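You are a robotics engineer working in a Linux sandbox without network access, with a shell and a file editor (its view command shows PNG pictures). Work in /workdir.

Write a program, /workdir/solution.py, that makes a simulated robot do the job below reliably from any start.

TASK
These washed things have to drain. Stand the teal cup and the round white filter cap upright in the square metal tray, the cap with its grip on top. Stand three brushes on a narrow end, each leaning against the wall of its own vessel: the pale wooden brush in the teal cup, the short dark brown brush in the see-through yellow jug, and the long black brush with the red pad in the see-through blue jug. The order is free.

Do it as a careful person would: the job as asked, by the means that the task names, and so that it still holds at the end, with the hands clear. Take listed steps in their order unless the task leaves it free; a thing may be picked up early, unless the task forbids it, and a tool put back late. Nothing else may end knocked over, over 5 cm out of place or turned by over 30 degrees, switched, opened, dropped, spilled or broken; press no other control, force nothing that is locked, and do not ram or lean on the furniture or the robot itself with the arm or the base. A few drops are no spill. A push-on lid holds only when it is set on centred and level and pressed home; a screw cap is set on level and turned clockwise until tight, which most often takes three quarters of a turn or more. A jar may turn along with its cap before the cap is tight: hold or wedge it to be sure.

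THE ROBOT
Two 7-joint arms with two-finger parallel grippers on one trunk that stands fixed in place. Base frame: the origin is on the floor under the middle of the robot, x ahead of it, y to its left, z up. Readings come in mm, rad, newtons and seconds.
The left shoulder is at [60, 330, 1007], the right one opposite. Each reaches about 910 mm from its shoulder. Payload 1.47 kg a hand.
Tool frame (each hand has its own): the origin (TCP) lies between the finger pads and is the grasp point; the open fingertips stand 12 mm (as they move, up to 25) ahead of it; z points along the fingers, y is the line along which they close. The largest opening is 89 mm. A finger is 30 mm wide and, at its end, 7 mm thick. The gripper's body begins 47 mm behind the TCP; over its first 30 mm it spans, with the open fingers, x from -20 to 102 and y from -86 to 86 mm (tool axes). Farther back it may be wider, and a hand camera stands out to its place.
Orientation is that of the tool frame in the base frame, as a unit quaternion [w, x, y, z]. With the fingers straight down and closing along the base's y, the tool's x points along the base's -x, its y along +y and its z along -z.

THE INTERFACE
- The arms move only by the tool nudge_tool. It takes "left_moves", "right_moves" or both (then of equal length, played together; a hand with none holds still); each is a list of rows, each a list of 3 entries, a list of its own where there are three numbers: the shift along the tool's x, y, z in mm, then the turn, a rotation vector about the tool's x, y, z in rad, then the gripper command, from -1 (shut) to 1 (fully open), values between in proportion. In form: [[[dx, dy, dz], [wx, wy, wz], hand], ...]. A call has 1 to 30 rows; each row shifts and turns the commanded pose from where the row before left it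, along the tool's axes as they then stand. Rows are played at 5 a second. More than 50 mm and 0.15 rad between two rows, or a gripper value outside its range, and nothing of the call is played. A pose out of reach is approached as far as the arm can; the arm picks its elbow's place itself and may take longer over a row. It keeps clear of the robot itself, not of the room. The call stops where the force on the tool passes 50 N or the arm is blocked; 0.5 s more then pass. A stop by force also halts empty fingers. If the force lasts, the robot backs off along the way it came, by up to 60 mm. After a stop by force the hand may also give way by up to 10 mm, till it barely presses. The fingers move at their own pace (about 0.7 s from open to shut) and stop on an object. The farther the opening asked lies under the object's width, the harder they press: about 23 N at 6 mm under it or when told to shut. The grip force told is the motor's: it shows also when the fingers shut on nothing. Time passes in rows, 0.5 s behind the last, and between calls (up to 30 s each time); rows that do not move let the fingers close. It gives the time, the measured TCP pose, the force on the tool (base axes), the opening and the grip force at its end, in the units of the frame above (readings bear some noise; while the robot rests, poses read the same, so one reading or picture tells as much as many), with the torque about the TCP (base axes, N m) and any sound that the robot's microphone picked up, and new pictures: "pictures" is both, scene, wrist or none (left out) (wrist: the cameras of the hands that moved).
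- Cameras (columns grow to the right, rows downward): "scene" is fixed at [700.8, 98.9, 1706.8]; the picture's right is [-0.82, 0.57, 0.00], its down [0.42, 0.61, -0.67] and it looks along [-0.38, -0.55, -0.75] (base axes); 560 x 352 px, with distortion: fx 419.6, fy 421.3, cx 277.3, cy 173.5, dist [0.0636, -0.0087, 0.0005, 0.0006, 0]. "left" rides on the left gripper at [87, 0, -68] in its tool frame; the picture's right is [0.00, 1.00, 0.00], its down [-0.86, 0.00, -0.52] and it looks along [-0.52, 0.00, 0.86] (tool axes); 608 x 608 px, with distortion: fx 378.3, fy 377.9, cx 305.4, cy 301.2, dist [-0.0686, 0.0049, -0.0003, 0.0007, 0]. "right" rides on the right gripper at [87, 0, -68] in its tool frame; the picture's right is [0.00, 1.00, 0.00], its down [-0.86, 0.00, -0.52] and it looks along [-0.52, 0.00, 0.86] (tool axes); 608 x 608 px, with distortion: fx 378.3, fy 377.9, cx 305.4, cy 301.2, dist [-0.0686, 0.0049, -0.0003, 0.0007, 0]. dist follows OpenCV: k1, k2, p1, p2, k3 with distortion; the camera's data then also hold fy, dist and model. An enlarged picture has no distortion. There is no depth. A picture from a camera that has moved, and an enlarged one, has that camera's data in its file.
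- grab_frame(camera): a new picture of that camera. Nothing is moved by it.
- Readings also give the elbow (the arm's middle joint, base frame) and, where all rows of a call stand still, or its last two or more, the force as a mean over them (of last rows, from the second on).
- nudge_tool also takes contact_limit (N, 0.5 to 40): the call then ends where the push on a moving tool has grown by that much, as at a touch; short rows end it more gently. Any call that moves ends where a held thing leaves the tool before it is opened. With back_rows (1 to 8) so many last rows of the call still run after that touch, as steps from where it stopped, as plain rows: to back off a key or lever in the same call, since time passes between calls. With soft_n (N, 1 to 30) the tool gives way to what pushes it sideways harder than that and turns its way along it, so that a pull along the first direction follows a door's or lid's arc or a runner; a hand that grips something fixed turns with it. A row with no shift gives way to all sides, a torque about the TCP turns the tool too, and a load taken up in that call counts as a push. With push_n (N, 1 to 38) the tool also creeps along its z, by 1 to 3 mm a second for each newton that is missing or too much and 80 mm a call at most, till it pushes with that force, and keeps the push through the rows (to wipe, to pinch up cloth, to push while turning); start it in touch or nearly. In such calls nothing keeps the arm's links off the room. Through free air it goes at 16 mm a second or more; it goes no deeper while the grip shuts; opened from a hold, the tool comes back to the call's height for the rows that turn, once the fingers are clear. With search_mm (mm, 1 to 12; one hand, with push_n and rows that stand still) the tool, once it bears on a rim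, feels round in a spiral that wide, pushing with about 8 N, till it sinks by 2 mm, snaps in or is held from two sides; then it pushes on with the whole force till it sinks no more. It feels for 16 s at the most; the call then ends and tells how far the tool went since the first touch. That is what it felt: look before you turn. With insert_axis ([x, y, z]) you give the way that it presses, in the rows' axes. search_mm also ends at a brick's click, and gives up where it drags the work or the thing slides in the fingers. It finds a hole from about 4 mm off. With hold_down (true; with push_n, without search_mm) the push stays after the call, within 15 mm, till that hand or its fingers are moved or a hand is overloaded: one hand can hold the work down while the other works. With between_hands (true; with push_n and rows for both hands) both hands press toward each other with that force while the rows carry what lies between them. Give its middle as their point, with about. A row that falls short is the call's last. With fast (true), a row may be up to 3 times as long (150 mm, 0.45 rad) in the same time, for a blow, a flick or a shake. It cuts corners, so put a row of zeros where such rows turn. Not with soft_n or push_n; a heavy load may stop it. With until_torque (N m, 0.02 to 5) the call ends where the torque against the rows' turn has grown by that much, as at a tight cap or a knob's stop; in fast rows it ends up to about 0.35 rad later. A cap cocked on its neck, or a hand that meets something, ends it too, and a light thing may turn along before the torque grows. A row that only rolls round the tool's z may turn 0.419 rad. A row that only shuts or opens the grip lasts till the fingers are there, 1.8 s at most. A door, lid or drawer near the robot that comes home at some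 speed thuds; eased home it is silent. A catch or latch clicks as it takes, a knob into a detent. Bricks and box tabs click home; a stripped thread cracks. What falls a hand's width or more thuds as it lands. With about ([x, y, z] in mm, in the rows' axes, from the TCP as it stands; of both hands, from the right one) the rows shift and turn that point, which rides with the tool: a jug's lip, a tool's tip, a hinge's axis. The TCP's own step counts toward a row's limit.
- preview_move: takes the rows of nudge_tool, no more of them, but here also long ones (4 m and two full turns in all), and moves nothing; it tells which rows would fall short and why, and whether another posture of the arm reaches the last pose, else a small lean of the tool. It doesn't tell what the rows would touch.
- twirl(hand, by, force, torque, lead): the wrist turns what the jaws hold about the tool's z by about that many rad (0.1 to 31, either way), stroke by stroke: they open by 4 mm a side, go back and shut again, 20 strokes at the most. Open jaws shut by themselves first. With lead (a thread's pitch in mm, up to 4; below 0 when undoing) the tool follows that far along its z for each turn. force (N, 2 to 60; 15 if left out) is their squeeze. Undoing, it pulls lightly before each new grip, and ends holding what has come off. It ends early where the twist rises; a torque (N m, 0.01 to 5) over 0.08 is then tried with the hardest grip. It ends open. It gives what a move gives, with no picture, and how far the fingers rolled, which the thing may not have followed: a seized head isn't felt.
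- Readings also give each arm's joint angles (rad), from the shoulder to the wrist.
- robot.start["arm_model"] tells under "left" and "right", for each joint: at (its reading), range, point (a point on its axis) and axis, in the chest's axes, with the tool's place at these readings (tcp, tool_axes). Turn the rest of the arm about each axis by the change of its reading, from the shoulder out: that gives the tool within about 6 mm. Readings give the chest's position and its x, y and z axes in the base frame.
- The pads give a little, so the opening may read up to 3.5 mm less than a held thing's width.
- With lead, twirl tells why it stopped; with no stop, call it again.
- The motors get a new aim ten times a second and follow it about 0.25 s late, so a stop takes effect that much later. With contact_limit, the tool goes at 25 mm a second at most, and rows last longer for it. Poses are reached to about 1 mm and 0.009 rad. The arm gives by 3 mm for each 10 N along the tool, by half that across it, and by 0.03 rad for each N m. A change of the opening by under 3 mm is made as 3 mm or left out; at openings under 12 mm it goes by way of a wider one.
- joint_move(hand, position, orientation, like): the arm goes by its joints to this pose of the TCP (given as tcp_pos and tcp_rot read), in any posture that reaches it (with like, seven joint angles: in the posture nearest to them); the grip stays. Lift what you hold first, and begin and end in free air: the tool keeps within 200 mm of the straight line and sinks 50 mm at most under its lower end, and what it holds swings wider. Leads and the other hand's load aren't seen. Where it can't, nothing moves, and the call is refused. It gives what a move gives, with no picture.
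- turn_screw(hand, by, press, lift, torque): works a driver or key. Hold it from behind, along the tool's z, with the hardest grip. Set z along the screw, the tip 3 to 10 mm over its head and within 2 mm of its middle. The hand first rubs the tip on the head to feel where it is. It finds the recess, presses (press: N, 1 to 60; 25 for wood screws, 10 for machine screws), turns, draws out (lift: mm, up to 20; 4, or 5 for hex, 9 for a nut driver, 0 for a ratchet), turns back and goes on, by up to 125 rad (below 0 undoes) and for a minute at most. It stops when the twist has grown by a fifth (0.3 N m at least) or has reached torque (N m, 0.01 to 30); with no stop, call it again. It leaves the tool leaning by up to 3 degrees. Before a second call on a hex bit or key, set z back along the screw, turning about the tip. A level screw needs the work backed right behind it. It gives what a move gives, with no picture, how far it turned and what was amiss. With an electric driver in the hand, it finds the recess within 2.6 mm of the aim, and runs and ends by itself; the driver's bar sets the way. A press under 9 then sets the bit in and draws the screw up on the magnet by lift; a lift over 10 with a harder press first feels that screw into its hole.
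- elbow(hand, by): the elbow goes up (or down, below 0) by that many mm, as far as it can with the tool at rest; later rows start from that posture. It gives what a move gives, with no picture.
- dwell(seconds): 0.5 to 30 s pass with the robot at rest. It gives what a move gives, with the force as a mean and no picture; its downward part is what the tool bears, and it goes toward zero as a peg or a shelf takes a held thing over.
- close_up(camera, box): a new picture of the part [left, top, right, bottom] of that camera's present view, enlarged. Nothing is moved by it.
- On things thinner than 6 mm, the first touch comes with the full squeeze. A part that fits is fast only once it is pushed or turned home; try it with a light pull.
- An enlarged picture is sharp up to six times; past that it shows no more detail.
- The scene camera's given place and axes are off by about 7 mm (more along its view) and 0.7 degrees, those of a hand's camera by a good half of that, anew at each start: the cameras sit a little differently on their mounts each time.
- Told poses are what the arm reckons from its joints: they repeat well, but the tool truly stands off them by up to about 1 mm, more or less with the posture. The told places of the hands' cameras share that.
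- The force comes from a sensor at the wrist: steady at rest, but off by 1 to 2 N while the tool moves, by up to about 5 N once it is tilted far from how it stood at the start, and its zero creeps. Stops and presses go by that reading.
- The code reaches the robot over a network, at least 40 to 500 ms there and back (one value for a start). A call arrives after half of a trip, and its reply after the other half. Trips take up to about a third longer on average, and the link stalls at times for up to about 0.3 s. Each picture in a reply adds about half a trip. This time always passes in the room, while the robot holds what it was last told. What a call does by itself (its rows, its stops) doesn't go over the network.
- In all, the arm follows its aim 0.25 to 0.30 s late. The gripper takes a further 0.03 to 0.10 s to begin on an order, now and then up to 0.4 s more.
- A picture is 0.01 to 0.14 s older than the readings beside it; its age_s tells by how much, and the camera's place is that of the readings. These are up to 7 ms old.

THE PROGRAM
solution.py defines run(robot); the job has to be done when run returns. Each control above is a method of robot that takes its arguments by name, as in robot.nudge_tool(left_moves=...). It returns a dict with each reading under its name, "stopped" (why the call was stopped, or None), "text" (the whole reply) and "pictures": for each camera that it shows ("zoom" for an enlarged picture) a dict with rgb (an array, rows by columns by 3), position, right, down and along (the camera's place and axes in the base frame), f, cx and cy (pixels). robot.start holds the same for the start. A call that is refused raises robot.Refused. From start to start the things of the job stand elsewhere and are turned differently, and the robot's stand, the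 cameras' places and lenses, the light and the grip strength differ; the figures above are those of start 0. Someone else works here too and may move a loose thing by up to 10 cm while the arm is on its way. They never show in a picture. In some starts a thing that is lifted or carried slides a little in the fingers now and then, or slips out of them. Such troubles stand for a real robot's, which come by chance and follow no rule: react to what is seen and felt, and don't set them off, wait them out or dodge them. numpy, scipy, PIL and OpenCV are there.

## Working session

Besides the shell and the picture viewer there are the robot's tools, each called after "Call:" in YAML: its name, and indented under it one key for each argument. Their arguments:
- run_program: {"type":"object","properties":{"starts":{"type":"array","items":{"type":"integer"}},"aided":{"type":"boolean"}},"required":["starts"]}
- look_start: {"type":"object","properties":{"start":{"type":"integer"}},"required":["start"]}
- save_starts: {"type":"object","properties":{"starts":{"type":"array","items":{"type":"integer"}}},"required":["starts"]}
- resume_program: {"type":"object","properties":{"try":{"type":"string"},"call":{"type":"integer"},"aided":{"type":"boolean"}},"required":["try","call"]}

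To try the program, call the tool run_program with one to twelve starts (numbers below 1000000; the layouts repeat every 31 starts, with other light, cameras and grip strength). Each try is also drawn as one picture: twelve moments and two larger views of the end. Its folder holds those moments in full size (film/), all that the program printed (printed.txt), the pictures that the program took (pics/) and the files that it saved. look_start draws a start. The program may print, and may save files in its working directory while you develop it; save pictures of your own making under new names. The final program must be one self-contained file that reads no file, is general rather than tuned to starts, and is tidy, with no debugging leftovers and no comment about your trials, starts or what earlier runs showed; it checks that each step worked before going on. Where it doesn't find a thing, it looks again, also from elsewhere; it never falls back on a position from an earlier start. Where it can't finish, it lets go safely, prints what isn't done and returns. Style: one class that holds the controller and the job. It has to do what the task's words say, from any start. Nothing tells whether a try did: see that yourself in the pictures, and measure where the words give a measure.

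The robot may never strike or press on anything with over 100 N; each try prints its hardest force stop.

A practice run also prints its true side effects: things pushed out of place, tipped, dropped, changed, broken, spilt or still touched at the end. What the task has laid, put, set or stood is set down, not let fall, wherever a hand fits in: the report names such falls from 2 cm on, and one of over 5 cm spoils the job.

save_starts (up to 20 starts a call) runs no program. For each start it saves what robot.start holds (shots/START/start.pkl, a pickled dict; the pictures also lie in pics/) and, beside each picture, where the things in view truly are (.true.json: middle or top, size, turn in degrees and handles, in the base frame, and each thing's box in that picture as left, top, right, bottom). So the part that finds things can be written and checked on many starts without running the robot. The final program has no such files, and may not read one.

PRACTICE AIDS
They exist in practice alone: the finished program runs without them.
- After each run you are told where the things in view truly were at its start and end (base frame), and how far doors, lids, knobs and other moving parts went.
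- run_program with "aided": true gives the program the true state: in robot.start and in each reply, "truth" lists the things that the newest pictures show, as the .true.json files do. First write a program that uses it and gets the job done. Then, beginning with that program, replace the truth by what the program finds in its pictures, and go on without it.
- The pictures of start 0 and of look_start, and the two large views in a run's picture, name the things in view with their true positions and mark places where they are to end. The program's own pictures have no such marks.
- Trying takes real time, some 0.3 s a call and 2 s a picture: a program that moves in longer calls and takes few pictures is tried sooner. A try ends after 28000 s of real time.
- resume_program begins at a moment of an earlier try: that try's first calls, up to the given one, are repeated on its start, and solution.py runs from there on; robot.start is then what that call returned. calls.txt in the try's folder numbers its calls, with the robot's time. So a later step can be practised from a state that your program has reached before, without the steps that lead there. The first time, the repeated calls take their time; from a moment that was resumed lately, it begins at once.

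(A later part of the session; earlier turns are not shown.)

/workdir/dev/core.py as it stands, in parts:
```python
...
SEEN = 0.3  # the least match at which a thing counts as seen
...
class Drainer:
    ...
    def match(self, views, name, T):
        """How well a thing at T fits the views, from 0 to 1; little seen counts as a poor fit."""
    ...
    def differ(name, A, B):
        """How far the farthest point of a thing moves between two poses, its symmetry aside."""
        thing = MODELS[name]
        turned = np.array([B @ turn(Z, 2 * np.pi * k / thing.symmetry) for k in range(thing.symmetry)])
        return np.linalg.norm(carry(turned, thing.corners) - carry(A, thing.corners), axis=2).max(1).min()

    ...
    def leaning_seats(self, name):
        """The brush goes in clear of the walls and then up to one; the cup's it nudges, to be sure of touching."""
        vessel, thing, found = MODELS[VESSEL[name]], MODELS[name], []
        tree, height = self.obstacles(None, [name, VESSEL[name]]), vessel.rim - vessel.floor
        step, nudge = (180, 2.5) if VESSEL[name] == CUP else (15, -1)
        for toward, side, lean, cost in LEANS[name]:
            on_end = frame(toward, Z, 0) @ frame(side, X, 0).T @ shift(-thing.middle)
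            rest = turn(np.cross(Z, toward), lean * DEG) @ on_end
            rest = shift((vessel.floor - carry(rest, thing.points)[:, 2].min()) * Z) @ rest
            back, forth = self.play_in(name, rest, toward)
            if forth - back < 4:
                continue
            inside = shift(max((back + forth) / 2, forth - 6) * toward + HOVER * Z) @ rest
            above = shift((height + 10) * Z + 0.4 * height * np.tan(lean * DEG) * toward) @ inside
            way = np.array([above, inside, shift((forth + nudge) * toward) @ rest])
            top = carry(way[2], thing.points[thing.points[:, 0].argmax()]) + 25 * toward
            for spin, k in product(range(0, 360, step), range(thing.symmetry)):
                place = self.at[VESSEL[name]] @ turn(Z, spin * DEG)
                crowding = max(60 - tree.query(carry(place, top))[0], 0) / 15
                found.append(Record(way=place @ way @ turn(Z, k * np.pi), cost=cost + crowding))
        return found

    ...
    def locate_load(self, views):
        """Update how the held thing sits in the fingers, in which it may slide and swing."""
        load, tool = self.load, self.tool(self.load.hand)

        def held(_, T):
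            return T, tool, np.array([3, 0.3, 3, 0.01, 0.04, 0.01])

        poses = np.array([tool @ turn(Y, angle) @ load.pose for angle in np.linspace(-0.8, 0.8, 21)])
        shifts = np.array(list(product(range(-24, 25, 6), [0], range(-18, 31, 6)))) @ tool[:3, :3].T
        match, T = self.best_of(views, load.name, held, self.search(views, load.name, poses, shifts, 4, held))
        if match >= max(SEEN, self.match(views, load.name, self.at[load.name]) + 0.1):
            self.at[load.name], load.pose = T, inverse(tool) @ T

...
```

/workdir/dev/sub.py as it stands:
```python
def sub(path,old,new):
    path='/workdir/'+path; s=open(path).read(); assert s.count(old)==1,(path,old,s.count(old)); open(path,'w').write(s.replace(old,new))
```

```bash
cd /workdir && cat src/40_see.py; cat dev/build.sh; cat dev/ends.py; cat dev/sub.py
```

```text
    # ------------------------------------------------------------- looking

    def view(self, picture, camera):
        """A picture made ready for matching, with the robot's arms masked out."""
        view = make_view(picture, camera, self.casts[camera])
        for centres, radii in map(self.body, HANDS):
            for centre, radius in zip(carry(inverse(self.eye(view)), centres), radii + 2):
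                if centre[2] > max(1.2 * radius, 0.55 * np.linalg.norm(centre)):
                    size = view.f * radius * np.linalg.norm(centre) / centre[2] ** 2
                    cv2.circle(view.free, project(view, centre).round().astype(int), int(size) + 2, 0, -1)
        return view

    def eye(self, view):
        return view.told @ twist(self.mounts[view.camera])

    def snap(self, camera):
        return self.view(self.robot.grab_frame(camera=camera)["pictures"][camera], camera)

    def zoom(self, target, radius):
        """The scene camera's enlarged views (one or none) of a ball round target."""
        scene = self.scene
        middle = carry(inverse(self.eye(scene)), target)
        size, half = np.array(scene.free.shape[::-1]), scene.f * radius / middle[2] * np.array([1.6, 1])
        low, high = (np.clip(project(scene, middle) + side * half, 0, size).astype(int) for side in (-1, 1))
        if min(high - low) < 30:
            return []
        reply = self.robot.close_up(camera="scene", box=[*low.tolist(), *high.tolist()])
        return [self.view(reply["pictures"]["zoom"], "scene")]

    def viewpoints(self, hand, target, distance, swing=0, dip=65):
        """Tool poses and postures from which a hand's camera sees target, the best first."""
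        way = target - self.arms[hand].shoulder
        options = np.array(list(product(range(-75, 76, 25), (45, 55, 65, 75, 85), (1, 1.2))))
        tools = []
        for turned, dipped, farther in options:
            heading = turn(Z, np.arctan2(way[1], way[0]) + turned * DEG) @ turn(Y, dipped * DEG)
            camera = frame(-heading[:3, 2], heading[:3, 0], target - farther * distance * heading[:3, 0])
            tools.append(camera @ inverse(self.arms[hand].eye))
        tools, tree = np.array(tools), self.obstacles(hand)
        q, ok = self.postures(hand, tools)
        room = np.minimum(self.hand_room(tree, tools, OPEN), self.arm_room(tree, hand, q))
        cost = 1.5 * self.strain(q) + abs(options - [swing, dip, 1]) @ [0.02, 0.04, 2]
        ok &= (room > 2.5) & (self.strain(q) < 2.5)
        return [(tools[k], q[k]) for k in np.argsort(cost) if ok[k]]

    # ------------------------------------------------------------ matching

    @staticmethod
    def visible(view, eye, name, poses):
        """The outline of a thing, less what the robot and the things at these poses hide."""
        back = inverse(eye)
        points, normals, parts = outline(MODELS[name], back @ poses[name], 6 if name == ROOM else 3)
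        keep = in_sight(view, back, points, poses)
        return points[keep], normals[keep], parts[keep]

    def clashes(self, name, T):
        """Whether a thing at T would take up the room of another one."""
        points = carry(T, MODELS[name].coarse[::3])
        within = [beyond(piece.planes, carry(inverse(there), points)).max(1) < -3
                  for other, there in self.at.items() if other not in (name, ROOM)
                  for piece in MODELS[other].parts if piece.kind == "solid"]
        return bool(within) and np.any(within, axis=0).mean() > 0.12

    def match(self, views, name, T):
        """How well a thing at T fits the views, from 0 to 1; little seen counts as a poor fit."""
        total, count = 0, 25
        for view in views:
            seen = self.visible(view, self.eye(view), name, {**self.at, name: T})
            if len(seen[0]) > 5:
                offsets, likeness, scale = edge_offsets(view, MODELS[name], *seen, 3)
                total += (likeness * np.exp(-0.5 * (offsets / (1 + scale)) ** 2)).sum()
                count += len(offsets)
        return total / count

    @staticmethod
    def differ(name, A, B):
        """How far the farthest point of a thing moves between two poses, its symmetry aside."""
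        thing = MODELS[name]
        turned = np.array([B @ turn(Z, 2 * np.pi * k / thing.symmetry) for k in range(thing.symmetry)])
        return np.linalg.norm(carry(turned, thing.corners) - carry(A, thing.corners), axis=2).max(1).min()

    def fit(self, views, guesses, reaches, calibrate=False):
        """Poses that fit the views best. A guess is a pose, a pivot pose, and how far it may be off about that."""
        cameras, names = list(self.mounts), list(guesses)
        mounts = np.array([self.mounts[camera] for camera in cameras])
        spread = np.concatenate([*(MOUNT_ERROR[c] * (1 if calibrate else 0.1) for c in cameras),
                                 [10 if calibrate else 0.01], *(guesses[name][2] for name in names)])
        expected, x = np.zeros((2, len(spread)))
        if calibrate:
            expected[:18] = -mounts.ravel()

        def posed():
            return {name: shift(x[18] * Z) @ pivot @ twist(step) @ inverse(pivot) @ T
                    for (name, (T, pivot, _)), step in zip(guesses.items(), x[19:].reshape(-1, 6))}

        for reach in reaches:
            poses, rows = {**self.at, **posed()}, []
            for view, (n, name) in product(views, enumerate(names)):
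                c, pivot = cameras.index(view.camera), guesses[name][1]
                eye = view.told @ twist(mounts[c] + x[6 * c:6 * c + 6])
                points, normals, parts = self.visible(view, eye, name, poses)
                if len(points) < 6:
                    continue
                offsets, likeness, scale = edge_offsets(view, MODELS[name], points, normals, parts, reach)
                pull = view.f / points[:, 2:] * np.c_[normals, -(normals * points[:, :2]).sum(1) / points[:, 2]]
                to_pivot, own = inverse(pivot) @ eye, slice(19 + 6 * n, 25 + 6 * n)
                turned = pull @ to_pivot[:3, :3].T
                J = np.zeros((len(points), len(x)))
                J[:, 6 * c:6 * c + 6] = np.c_[-pull, np.cross(pull, points)]
                J[:, 18] = pull @ eye[2, :3]
                J[:, own] = np.c_[turned, np.cross(carry(to_pivot, points) - x[own][:3], turned)]
                noise = (0.6 + 0.35 * scale) * (3 if name == ROOM else 1)
                rows.append(np.c_[J / noise, offsets / noise, likeness, np.full(len(J), max(reach * scale / noise, 3))])
            if not rows:
                break
            rows, step = np.vstack(rows), np.zeros(len(x))
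            J, (offsets, likeness, width) = rows[:, :-3], rows[:, -3:].T
            for share in (1, 0.6, 0.4):
                weights = TRUST * likeness / (1 + ((offsets - J @ step) / (share * width)) ** 2) ** 2
                step = np.linalg.solve(J.T @ (J * weights[:, None]) + np.diag(spread ** -2.0),
                                       J.T @ (weights * offsets) + (expected - x) / spread ** 2)
            x += step
        if calibrate:
            self.mounts = dict(zip(cameras, mounts + x[:18].reshape(3, 6)))
            self.table += x[18]
        return posed()

    def laid(self, name, T, place):
        """The pose of a thing that is turned like T and rests at place, on the counter or in the tray."""
        ground = self.table
        if name in VESSEL and TRAY in self.at and abs(carry(inverse(self.at[TRAY]), place)[:2]).max() < 90:
            ground += MODELS[TRAY].floor
        way = place - carry(T, MODELS[name].middle)
        return shift([way[0], way[1], ground - carry(T, MODELS[name].corners)[:, 2].min()]) @ T

    def standing(self, name, T):
        """The guess for a thing that can only slide and turn on the counter or in the tray."""
        T = self.laid(name, T, carry(T, MODELS[name].middle))
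        return T, shift(carry(T, MODELS[name].middle)), np.array([15, 15, 0.01, 1e-4, 1e-4, 0.25])

    @staticmethod
    def loose(name, T):
        """The guess for a thing that may also have tilted."""
        return T, shift(carry(T, MODELS[name].middle)), np.array([10, 10, 3, 0.15, 0.15, 0.2])

    def resting(self, name, T):
        """The guess for a thing that lies on one of its faces if T is near that, else for a loose one."""
        for face, spin in product((0 * X, *FACES.get(name, ())), (0, np.pi)):
            up = T[:3, :3] @ (turn(face, DEG) @ turn(Z, spin))[2, :3]
            if up[2] > LEVEL:
                return self.standing(name, self.laid(name, turn(np.cross(up, Z), 1) @ T, carry(T, MODELS[name].middle)))
        return self.loose(name, T)

    def right_way(self, views, name, T):
        """A short brush's block looks alike from both sides: T, or T turned over if the bristles show there."""
        tufts = skin(MODELS[name].parts[1].corners, 5)

        def bristly(there):
            shades = [0]
            for view in views:
                back = inverse(self.eye(view))
                points = carry(back @ there, tufts)
                shade = sample(colour_map(view, "tan"), project(view, points)[None])[0]
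                shades.extend(shade[in_sight(view, back, points, {**self.at, name: there})])
            return np.mean(shades)

        return max(T, T @ shift(60 * Z) @ turn(X, np.pi), key=bristly)

    def search(self, views, name, poses, shifts, slack, guess, count=4):
        """The match and pose of the best fit that starts from one of the poses moved by one of the shifts."""
        backs = [inverse(self.eye(view)) for view in views]
        support, shown = np.sum([vote(view, MODELS[name], back @ poses, shifts @ back[:3, :3].T, slack)
                                 for view, back in zip(views, backs)], axis=0)
        starts = []
        for k, s in zip(*np.unravel_index(np.argsort(-support / (shown + 0.6), axis=None)[:300], shown.shape)):
            T = shift(shifts[s]) @ poses[k]
            if len(starts) < count and all(self.differ(name, T, other) > 2.5 * slack for other in starts):
                starts.append(T)
        fits = [self.fit(views, {name: guess(name, T)}, (1.5 * slack, slack, 0.6 * slack, 2.5))[name] for T in starts]
        if name in (PALE, BROWN):
            fits = [self.right_way(views, name, T) if abs(T[2, 2]) < 0.6 else T for T in fits]
        return max(((0 if self.clashes(name, T) else self.match(views, name, T), T) for T in fits), key=itemgetter(0))

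    def sweep(self, views, name, T, area, extent, slack, swing=np.pi, **options):
        """Search a patch of the counter (its pose and half sides) for a thing posed like T, turned by up to swing."""
        thing = MODELS[name]
        tiles = np.ceil(np.array(extent) / (6 * slack + 50))
        half = extent / tiles
        centres = [[(2 * i + 1) * half[0] - extent[0], (2 * j + 1) * half[1] - extent[1], 0]
                   for i, j in np.ndindex(*tiles.astype(int))]
        swing = min(swing, np.pi / (thing.symmetry if abs(T[2, 2]) > 0.99 else 1))
        n = int(swing * min(thing.radius, 150) / (2 * slack)) + 1
        headings = np.arange(-n, n + 1) * swing / (n + 0.5)
        T = shift(-carry(T, thing.middle) * [1, 1, 0]) @ T
        poses = np.array([shift(place * [1, 1, 0]) @ turn(Z, heading) @ T
                          for place in carry(area, np.array(centres)) for heading in headings])
        shifts = np.array(list(product(*(np.arange(0.75 * slack - h, h, 1.5 * slack) for h in half), [0])))
        return self.search(views, name, poses, shifts @ area[:3, :3].T, slack, self.resting, **options)

#!/bin/bash
cd /workdir; cat src/*.py > dev/core.py
"""Montage of the last close looks (tray, yellow, blue) of each run."""
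import sys,glob,cv2,numpy as np,os
rows=[]
for f in sys.argv[1:]:
    P=[p for p in sorted(glob.glob(f+'/pics/*.png')) if 'left' in p or 'right' in p][-6:]; row=[]
    for k,p in enumerate(P):
        r=150 if k<2 else 110 if k<4 else 170
        im=cv2.imread(p)[304-r:304+r,304-r:304+r]; row.append((255*(cv2.resize(im,(220,220),interpolation=cv2.INTER_AREA)/255.)**.7).astype('u1'))
    row=np.hstack(row); cv2.putText(row,f.split('start')[-1],(4,18),0,.6,(0,255,255),2); rows.append(row)
cv2.imwrite('/workdir/viz/ends.png',np.vstack(rows))
def sub(path,old,new):
    path='/workdir/'+path; s=open(path).read(); assert s.count(old)==1,(path,old,s.count(old)); open(path,'w').write(s.replace(old,new))
```

```bash
cd /workdir && PYTHONPATH=dev python - <<'E'
from sub import sub
sub('src/55_find.py','''        if match >= max(SEEN, self.match(views, load.name, self.at[load.name]) + 0.1):
''','''        doubt = min(self.differ(load.name, T, self.at[load.name]) / 200, 0.1)
        if match >= max(SEEN + doubt, self.match(views, load.name, self.at[load.name]) + 0.1):
''')
sub('src/50_plan.py','else (15, -1)','else (15, -2)')
E
bash dev/build.sh && cp dev/core.py solution.py && cp dev/core.py dev/final_v2.py && python -c "import solution" && wc -l solution.py && awk 'length>120' solution.py | wc -l; df -h . | tail -1; ls runs | tail -3
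```

```text
1599 solution.py
0
/dev/vda        252G  6.0G   76G   8% /
022_start1010
022_start1016
022_start1028
```

Call:
run_program:
  starts: [1116,1117,1118,1119,1120,1121,1122,1123]

```text
start 1116: the program ran to its end; ended at 473 s after 231 calls; force stops 0; side effects: none; picture: runs/023_start1116/film.png
truly, at the start (base frame, mm): clothes brush middle [395.0, -367.0, 910.0], turned 47.0 degrees; catch jug middle [616.0, -510.0, 957.0], turned -43.0 degrees; suede brush middle [535.0, -386.0, 921.0], turned 155.0 degrees; measuring jug middle [651.0, -322.0, 950.0], turned -103.0 degrees; steam water cup middle [466.0, -451.0, 933.0], turned -43.0 degrees; steel tray middle [431.0, -665.0, 922.0], turned -43.0 degrees; pump filter middle [287.0, -603.0, 919.0], turned 142.0 degrees; collar brush middle [218.0, -519.0, 921.0], turned 13.0 degrees
truly, at the end (base frame, mm): clothes brush middle [610.0, -526.0, 1025.0], turned -73.0 degrees; catch jug middle [616.0, -510.0, 957.0], turned -42.0 degrees; suede brush middle [658.0, -298.0, 952.0], turned 49.0 degrees; measuring jug middle [651.0, -322.0, 950.0], turned -103.0 degrees; steam water cup middle [401.0, -660.0, 937.0], turned -133.0 degrees; steel tray middle [431.0, -665.0, 922.0], turned -43.0 degrees; pump filter middle [510.0, -665.0, 923.0], turned -14.0 degrees; collar brush middle [411.0, -675.0, 966.0], turned -43.0 degrees
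truly, parts that move: water distiller switch turns from -7 (shut) to 7 (open) degrees: -7 at the start, -7 to -7 on the way, -7 at the end; water distiller head turns from 0 (shut) to 100 (open) degrees: -0 at the start, -0 to -0 on the way, -0 at the end; dial turns from 0 (shut) to 355 (open) degrees: 0 at the start, 0 to 0 on the way, 0 at the end; softener pump slides from 0 (shut) to 18 (open) mm: -0 at the start, -0 to -0 on the way, -0 at the end; detergent pump slides from 0 (shut) to 18 (open) mm: -0 at the start, -0 to -0 on the way, -0 at the end; oxy bleach pump slides from 0 (shut) to 18 (open) mm: -0 at the start, -0 to -0 on the way, -0 at the end; top rag chest drawer slides from 0 (shut) to 475 (open) mm: 0 at the start, 0 to 0 on the way, 0 at the end; second rag chest drawer slides from 0 (shut) to 475 (open) mm: 0 at the start, 0 to 0 on the way, 0 at the end

start 1117: the program ran to its end; ended at 456 s after 222 calls; force stops 0; side effects: none; picture: runs/023_start1117/film.png
truly, at the start (base frame, mm): clothes brush middle [524.0, -113.0, 901.0], turned 87.0 degrees; catch jug middle [798.0, -104.0, 948.0], turned -105.0 degrees; suede brush middle [603.0, 23.0, 912.0], turned -100.0 degrees; measuring jug middle [727.0, 83.0, 941.0], turned 30.0 degrees; steam water cup middle [633.0, -132.0, 924.0], turned -3.0 degrees; steel tray middle [743.0, -319.0, 913.0], turned -3.0 degrees; pump filter middle [531.0, -355.0, 910.0], turned 74.0 degrees; collar brush middle [544.0, -287.0, 912.0], turned -3.0 degrees; detergent pump middle [915.0, -28.0, 1112.0], slid to -0.0 (shut 0.0, open 18.0)
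truly, at the end (base frame, mm): clothes brush middle [775.0, -68.0, 1015.0], turned 148.0 degrees; catch jug middle [798.0, -104.0, 948.0], turned -105.0 degrees; suede brush middle [718.0, 76.0, 943.0], turned 28.0 degrees; measuring jug middle [727.0, 84.0, 941.0], turned 30.0 degrees; steam water cup middle [716.0, -331.0, 928.0], turned -93.0 degrees; steel tray middle [743.0, -319.0, 913.0], turned -3.0 degrees; pump filter middle [799.0, -269.0, 914.0], turned 177.0 degrees; collar brush middle [733.0, -331.0, 957.0], turned 177.0 degrees
truly, parts that move: detergent pump slides from 0 (shut) to 18 (open) mm: -0 at the start, -0 to -0 on the way, -0 at the end; softener pump slides from 0 (shut) to 18 (open) mm: -0 at the start, -0 to -0 on the way, -0 at the end; water distiller switch turns from -7 (shut) to 7 (open) degrees: -7 at the start, -7 to -7 on the way, -7 at the end; water distiller head turns from 0 (shut) to 100 (open) degrees: -0 at the start, -0 to -0 on the way, -0 at the end; dial turns from 0 (shut) to 355 (open) degrees: 0 at the start, 0 to 0 on the way, 0 at the end; oxy bleach pump slides from 0 (shut) to 18 (open) mm: -0 at the start, -0 to -0 on the way, -0 at the end; top rag chest drawer slides from 0 (shut) to 475 (open) mm: 0 at the start, 0 to 0 on the way, 0 at the end; second rag chest drawer slides from 0 (shut) to 475 (open) mm: 0 at the start, 0 to 0 on the way, 0 at the end

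start 1118: the program ran to its end; ended at 552 s after 234 calls; force stops 0; side effects: none; picture: runs/023_start1118/film.png
truly, at the start (base frame, mm): clothes brush middle [544.0, -106.0, 917.0], turned 87.0 degrees; catch jug middle [844.0, -122.0, 964.0], turned -89.0 degrees; suede brush middle [701.0, 38.0, 928.0], turned -131.0 degrees; measuring jug middle [773.0, 180.0, 957.0], turned -11.0 degrees; steam water cup middle [653.0, -124.0, 940.0], turned -3.0 degrees; steel tray middle [765.0, -309.0, 929.0], turned -3.0 degrees; pump filter middle [532.0, -348.0, 926.0], turned 107.0 degrees; collar brush middle [566.0, -280.0, 928.0], turned -3.0 degrees
truly, at the end (base frame, mm): clothes brush middle [813.0, -114.0, 1031.0], turned -159.0 degrees; catch jug middle [844.0, -122.0, 964.0], turned -89.0 degrees; suede brush middle [760.0, 180.0, 959.0], turned -40.0 degrees; measuring jug middle [773.0, 180.0, 957.0], turned -11.0 degrees; steam water cup middle [740.0, -325.0, 944.0], turned -93.0 degrees; steel tray middle [765.0, -309.0, 929.0], turned -3.0 degrees; pump filter middle [824.0, -256.0, 930.0], turned 177.0 degrees; collar brush middle [757.0, -325.0, 973.0], turned 177.0 degrees
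truly, parts that move: detergent pump slides from 0 (shut) to 18 (open) mm: -0 at the start, -0 to -0 on the way, -0 at the end; softener pump slides from 0 (shut) to 18 (open) mm: -0 at the start, -0 to -0 on the way, -0 at the end; water distiller switch turns from -7 (shut) to 7 (open) degrees: -7 at the start, -7 to -7 on the way, -7 at the end; water distiller head turns from 0 (shut) to 100 (open) degrees: -0 at the start, -0 to -0 on the way, -0 at the end; dial turns from 0 (shut) to 355 (open) degrees: 0 at the start, 0 to 0 on the way, 0 at the end; oxy bleach pump slides from 0 (shut) to 18 (open) mm: -0 at the start, -0 to -0 on the way, -0 at the end; top rag chest drawer slides from 0 (shut) to 475 (open) mm: 0 at the start, 0 to 0 on the way, 0 at the end; second rag chest drawer slides from 0 (shut) to 475 (open) mm: 0 at the start, 0 to 0 on the way, 0 at the end

start 1119: the program ran to its end; ended at 486 s after 231 calls; force stops 0; side effects: none; picture: runs/023_start1119/film.png
truly, at the start (base frame, mm): clothes brush middle [568.0, -131.0, 906.0], turned 86.0 degrees; catch jug middle [849.0, -63.0, 953.0], turned -92.0 degrees; suede brush middle [696.0, -11.0, 917.0], turned -4.0 degrees; measuring jug middle [741.0, 130.0, 946.0], turned -164.0 degrees; steam water cup middle [677.0, -150.0, 929.0], turned -4.0 degrees; steel tray middle [774.0, -403.0, 918.0], turned -88.0 degrees; pump filter middle [557.0, -350.0, 915.0], turned 12.0 degrees; collar brush middle [634.0, -268.0, 917.0], turned 89.0 degrees
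truly, at the end (base frame, mm): clothes brush middle [824.0, -25.0, 1020.0], turned 147.0 degrees; catch jug middle [849.0, -61.0, 953.0], turned -92.0 degrees; suede brush middle [768.0, 131.0, 948.0], turned 169.0 degrees; measuring jug middle [744.0, 131.0, 946.0], turned -169.0 degrees; steam water cup middle [751.0, -417.0, 933.0], turned -88.0 degrees; steel tray middle [774.0, -403.0, 918.0], turned -88.0 degrees; pump filter middle [830.0, -345.0, 919.0], turned 2.0 degrees; collar brush middle [768.0, -416.0, 962.0], turned 178.0 degrees
truly, parts that move: detergent pump slides from 0 (shut) to 18 (open) mm: -0 at the start, -0 to -0 on the way, -0 at the end; softener pump slides from 0 (shut) to 18 (open) mm: -0 at the start, -0 to -0 on the way, -0 at the end; water distiller switch turns from -7 (shut) to 7 (open) degrees: -7 at the start, -7 to -7 on the way, -7 at the end; water distiller head turns from 0 (shut) to 100 (open) degrees: -0 at the start, -0 to -0 on the way, -0 at the end; dial turns from 0 (shut) to 355 (open) degrees: 0 at the start, 0 to 0 on the way, 0 at the end; oxy bleach pump slides from 0 (shut) to 18 (open) mm: -0 at the start, -0 to -0 on the way, -0 at the end

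start 1120: the program ran to its end; ended at 474 s after 208 calls; force stops 0; side effects: none; picture: runs/023_start1120/film.png
truly, at the start (base frame, mm): clothes brush middle [535.0, 8.0, 914.0], turned 87.0 degrees; catch jug middle [838.0, 66.0, 961.0], turned -52.0 degrees; suede brush middle [666.0, 131.0, 925.0], turned -125.0 degrees; measuring jug middle [736.0, 308.0, 954.0], turned 113.0 degrees; steam water cup middle [680.0, -15.0, 937.0], turned 95.0 degrees; steel tray middle [801.0, -232.0, 926.0], turned 170.0 degrees; pump filter middle [546.0, -254.0, 923.0], turned 18.0 degrees; collar brush middle [598.0, -188.0, 925.0], turned -1.0 degrees
truly, at the end (base frame, mm): clothes brush middle [796.0, 92.0, 1028.0], turned 158.0 degrees; catch jug middle [838.0, 66.0, 961.0], turned -52.0 degrees; suede brush middle [748.0, 286.0, 956.0], turned -38.0 degrees; measuring jug middle [736.0, 308.0, 954.0], turned 113.0 degrees; steam water cup middle [778.0, -215.0, 941.0], turned 79.0 degrees; steel tray middle [801.0, -232.0, 926.0], turned 170.0 degrees; pump filter middle [848.0, -297.0, 927.0], turned -10.0 degrees; collar brush middle [794.0, -218.0, 971.0], turned 169.0 degrees; denim patch middle [304.0, -579.0, 905.0], its own corners [[236.0, -654.0, 905.0], [374.0, -645.0, 906.0], [369.0, -508.0, 905.0], [233.0, -517.0, 907.0]], 100% lying open; descaling vinegar bottle cap middle [590.0, -667.0, 1104.0], turned -151.0 degrees
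truly, parts that move: detergent pump slides from 0 (shut) to 18 (open) mm: -0 at the start, -0 to -0 on the way, -0 at the end; softener pump slides from 0 (shut) to 18 (open) mm: -0 at the start, -0 to -0 on the way, -0 at the end; water distiller switch turns from -7 (shut) to 7 (open) degrees: -7 at the start, -7 to -7 on the way, -7 at the end; dial turns from 0 (shut) to 355 (open) degrees: 0 at the start, 0 to 0 on the way, 0 at the end; oxy bleach pump slides from 0 (shut) to 18 (open) mm: -0 at the start, -0 to -0 on the way, -0 at the end; top rag chest drawer slides from 0 (shut) to 475 (open) mm: 0 at the start, 0 to 0 on the way, 0 at the end; second rag chest drawer slides from 0 (shut) to 475 (open) mm: 0 at the start, 0 to 0 on the way, 0 at the end; water distiller head turns from 0 (shut) to 100 (open) degrees: -0 at the start, -0 to -0 on the way, -0 at the end

start 1121: the program ran to its end; ended at 535 s after 239 calls; force stops 0; side effects: none; picture: runs/023_start1121/film.png
truly, at the start (base frame, mm): clothes brush middle [611.0, -3.0, 912.0], turned 97.0 degrees; catch jug middle [883.0, 85.0, 959.0], turned -104.0 degrees; suede brush middle [675.0, 104.0, 922.0], turned 78.0 degrees; measuring jug middle [720.0, 273.0, 951.0], turned -58.0 degrees; steam water cup middle [722.0, -2.0, 934.0], turned 7.0 degrees; steel tray middle [862.0, -221.0, 924.0], turned 1.0 degrees; pump filter middle [652.0, -247.0, 920.0], turned -175.0 degrees; collar brush middle [661.0, -170.0, 922.0], turned 7.0 degrees
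truly, at the end (base frame, mm): clothes brush middle [858.0, 96.0, 1026.0], turned -164.0 degrees; catch jug middle [883.0, 85.0, 959.0], turned -104.0 degrees; suede brush middle [718.0, 291.0, 953.0], turned -149.0 degrees; measuring jug middle [721.0, 271.0, 951.0], turned -59.0 degrees; steam water cup middle [845.0, -195.0, 938.0], turned -13.0 degrees; steel tray middle [862.0, -221.0, 924.0], turned 1.0 degrees; pump filter middle [807.0, -278.0, 924.0], turned -178.0 degrees; collar brush middle [841.0, -213.0, 968.0], turned 77.0 degrees; denim patch middle [423.0, -598.0, 903.0], its own corners [[366.0, -681.0, 902.0], [501.0, -654.0, 904.0], [478.0, -519.0, 903.0], [344.0, -546.0, 904.0]], 100% lying open; label printer word dial middle [206.0, -638.0, 935.0], turned to 0.0 degrees (shut 0.0, open 180.0)
truly, parts that move: label printer word dial turns from 0 (shut) to 180 (open) degrees: 0 at the start, 0 to 0 on the way, 0 at the end; detergent pump slides from 0 (shut) to 18 (open) mm: -0 at the start, -0 to -0 on the way, -0 at the end; softener pump slides from 0 (shut) to 18 (open) mm: -0 at the start, -0 to -0 on the way, -0 at the end; water distiller switch turns from -7 (shut) to 7 (open) degrees: -7 at the start, -7 to -7 on the way, -7 at the end; dial turns from 0 (shut) to 355 (open) degrees: 0 at the start, 0 to 0 on the way, 0 at the end; oxy bleach pump slides from 0 (shut) to 18 (open) mm: -0 at the start, -0 to -0 on the way, -0 at the end; top rag chest drawer slides from 0 (shut) to 475 (open) mm: 0 at the start, 0 to 0 on the way, 0 at the end; second rag chest drawer slides from 0 (shut) to 475 (open) mm: 0 at the start, 0 to 0 on the way, 0 at the end

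start 1122: the program ran to its end; ended at 542 s after 214 calls; force stops 0; side effects: none; picture: runs/023_start1122/film.png
truly, at the start (base frame, mm): clothes brush middle [536.0, -154.0, 914.0], turned 83.0 degrees; catch jug middle [816.0, -146.0, 962.0], turned -84.0 degrees; suede brush middle [645.0, -80.0, 925.0], turned 166.0 degrees; measuring jug middle [727.0, 134.0, 954.0], turned -88.0 degrees; steam water cup middle [644.0, -179.0, 937.0], turned -7.0 degrees; steel tray middle [743.0, -372.0, 926.0], turned -7.0 degrees; pump filter middle [501.0, -390.0, 923.0], turned -5.0 degrees; collar brush middle [546.0, -329.0, 925.0], turned -7.0 degrees
truly, at the end (base frame, mm): clothes brush middle [784.0, -140.0, 1029.0], turned -160.0 degrees; catch jug middle [816.0, -146.0, 962.0], turned -84.0 degrees; suede brush middle [732.0, 146.0, 956.0], turned -43.0 degrees; measuring jug middle [727.0, 133.0, 954.0], turned -91.0 degrees; steam water cup middle [717.0, -382.0, 941.0], turned -96.0 degrees; steel tray middle [743.0, -372.0, 926.0], turned -7.0 degrees; pump filter middle [805.0, -324.0, 927.0], turned -7.0 degrees; collar brush middle [733.0, -383.0, 971.0], turned 174.0 degrees
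truly, parts that move: detergent pump slides from 0 (shut) to 18 (open) mm: -0 at the start, -0 to -0 on the way, -0 at the end; softener pump slides from 0 (shut) to 18 (open) mm: -0 at the start, -0 to -0 on the way, -0 at the end; water distiller switch turns from -7 (shut) to 7 (open) degrees: -7 at the start, -7 to -7 on the way, -7 at the end; water distiller head turns from 0 (shut) to 100 (open) degrees: -0 at the start, -0 to -0 on the way, -0 at the end; dial turns from 0 (shut) to 355 (open) degrees: 0 at the start, 0 to 0 on the way, 0 at the end; oxy bleach pump slides from 0 (shut) to 18 (open) mm: -0 at the start, -0 to -0 on the way, -0 at the end; top rag chest drawer slides from 0 (shut) to 475 (open) mm: 0 at the start, 0 to 0 on the way, 0 at the end; second rag chest drawer slides from 0 (shut) to 475 (open) mm: 0 at the start, 0 to 0 on the way, 0 at the end

start 1123: the program ran to its end; ended at 475 s after 238 calls; force stops 0; side effects: none; picture: runs/023_start1123/film.png
truly, at the start (base frame, mm): clothes brush middle [565.0, -76.0, 915.0], turned 89.0 degrees; catch jug middle [825.0, -34.0, 962.0], turned -1.0 degrees; suede brush middle [678.0, 25.0, 926.0], turned -34.0 degrees; measuring jug middle [702.0, 165.0, 955.0], turned -79.0 degrees; steam water cup middle [674.0, -91.0, 938.0], turned -1.0 degrees; steel tray middle [781.0, -304.0, 927.0], turned -109.0 degrees; pump filter middle [598.0, -339.0, 924.0], turned -1.0 degrees; collar brush middle [522.0, -307.0, 926.0], turned -104.0 degrees
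truly, at the end (base frame, mm): clothes brush middle [781.0, -15.0, 1020.0], turned 143.0 degrees; catch jug middle [825.0, -35.0, 962.0], turned -1.0 degrees; suede brush middle [706.0, 187.0, 957.0], turned -154.0 degrees; measuring jug middle [703.0, 166.0, 955.0], turned -80.0 degrees; steam water cup middle [763.0, -286.0, 942.0], turned 71.0 degrees; steel tray middle [781.0, -304.0, 927.0], turned -109.0 degrees; pump filter middle [818.0, -375.0, 928.0], turned -19.0 degrees; collar brush middle [778.0, -291.0, 971.0], turned 160.0 degrees
truly, parts that move: detergent pump slides from 0 (shut) to 18 (open) mm: -0 at the start, -0 to -0 on the way, -0 at the end; softener pump slides from 0 (shut) to 18 (open) mm: -0 at the start, -0 to -0 on the way, -0 at the end; water distiller switch turns from -7 (shut) to 7 (open) degrees: -7 at the start, -7 to -7 on the way, -7 at the end; dial turns from 0 (shut) to 355 (open) degrees: 0 at the start, 0 to 0 on the way, 0 at the end; oxy bleach pump slides from 0 (shut) to 18 (open) mm: -0 at the start, -0 to -0 on the way, -0 at the end; water distiller head turns from 0 (shut) to 100 (open) degrees: -0 at the start, -0 to -0 on the way, -0 at the end; top rag chest drawer slides from 0 (shut) to 475 (open) mm: 0 at the start, 0 to 0 on the way, 0 at the end; second rag chest drawer slides from 0 (shut) to 475 (open) mm: 0 at the start, 0 to 0 on the way, 0 at the end
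```

```bash
cd /workdir && cat runs/023_start*/printed.txt; python dev/ends.py runs/023_start*
```

```text
(no output)
```

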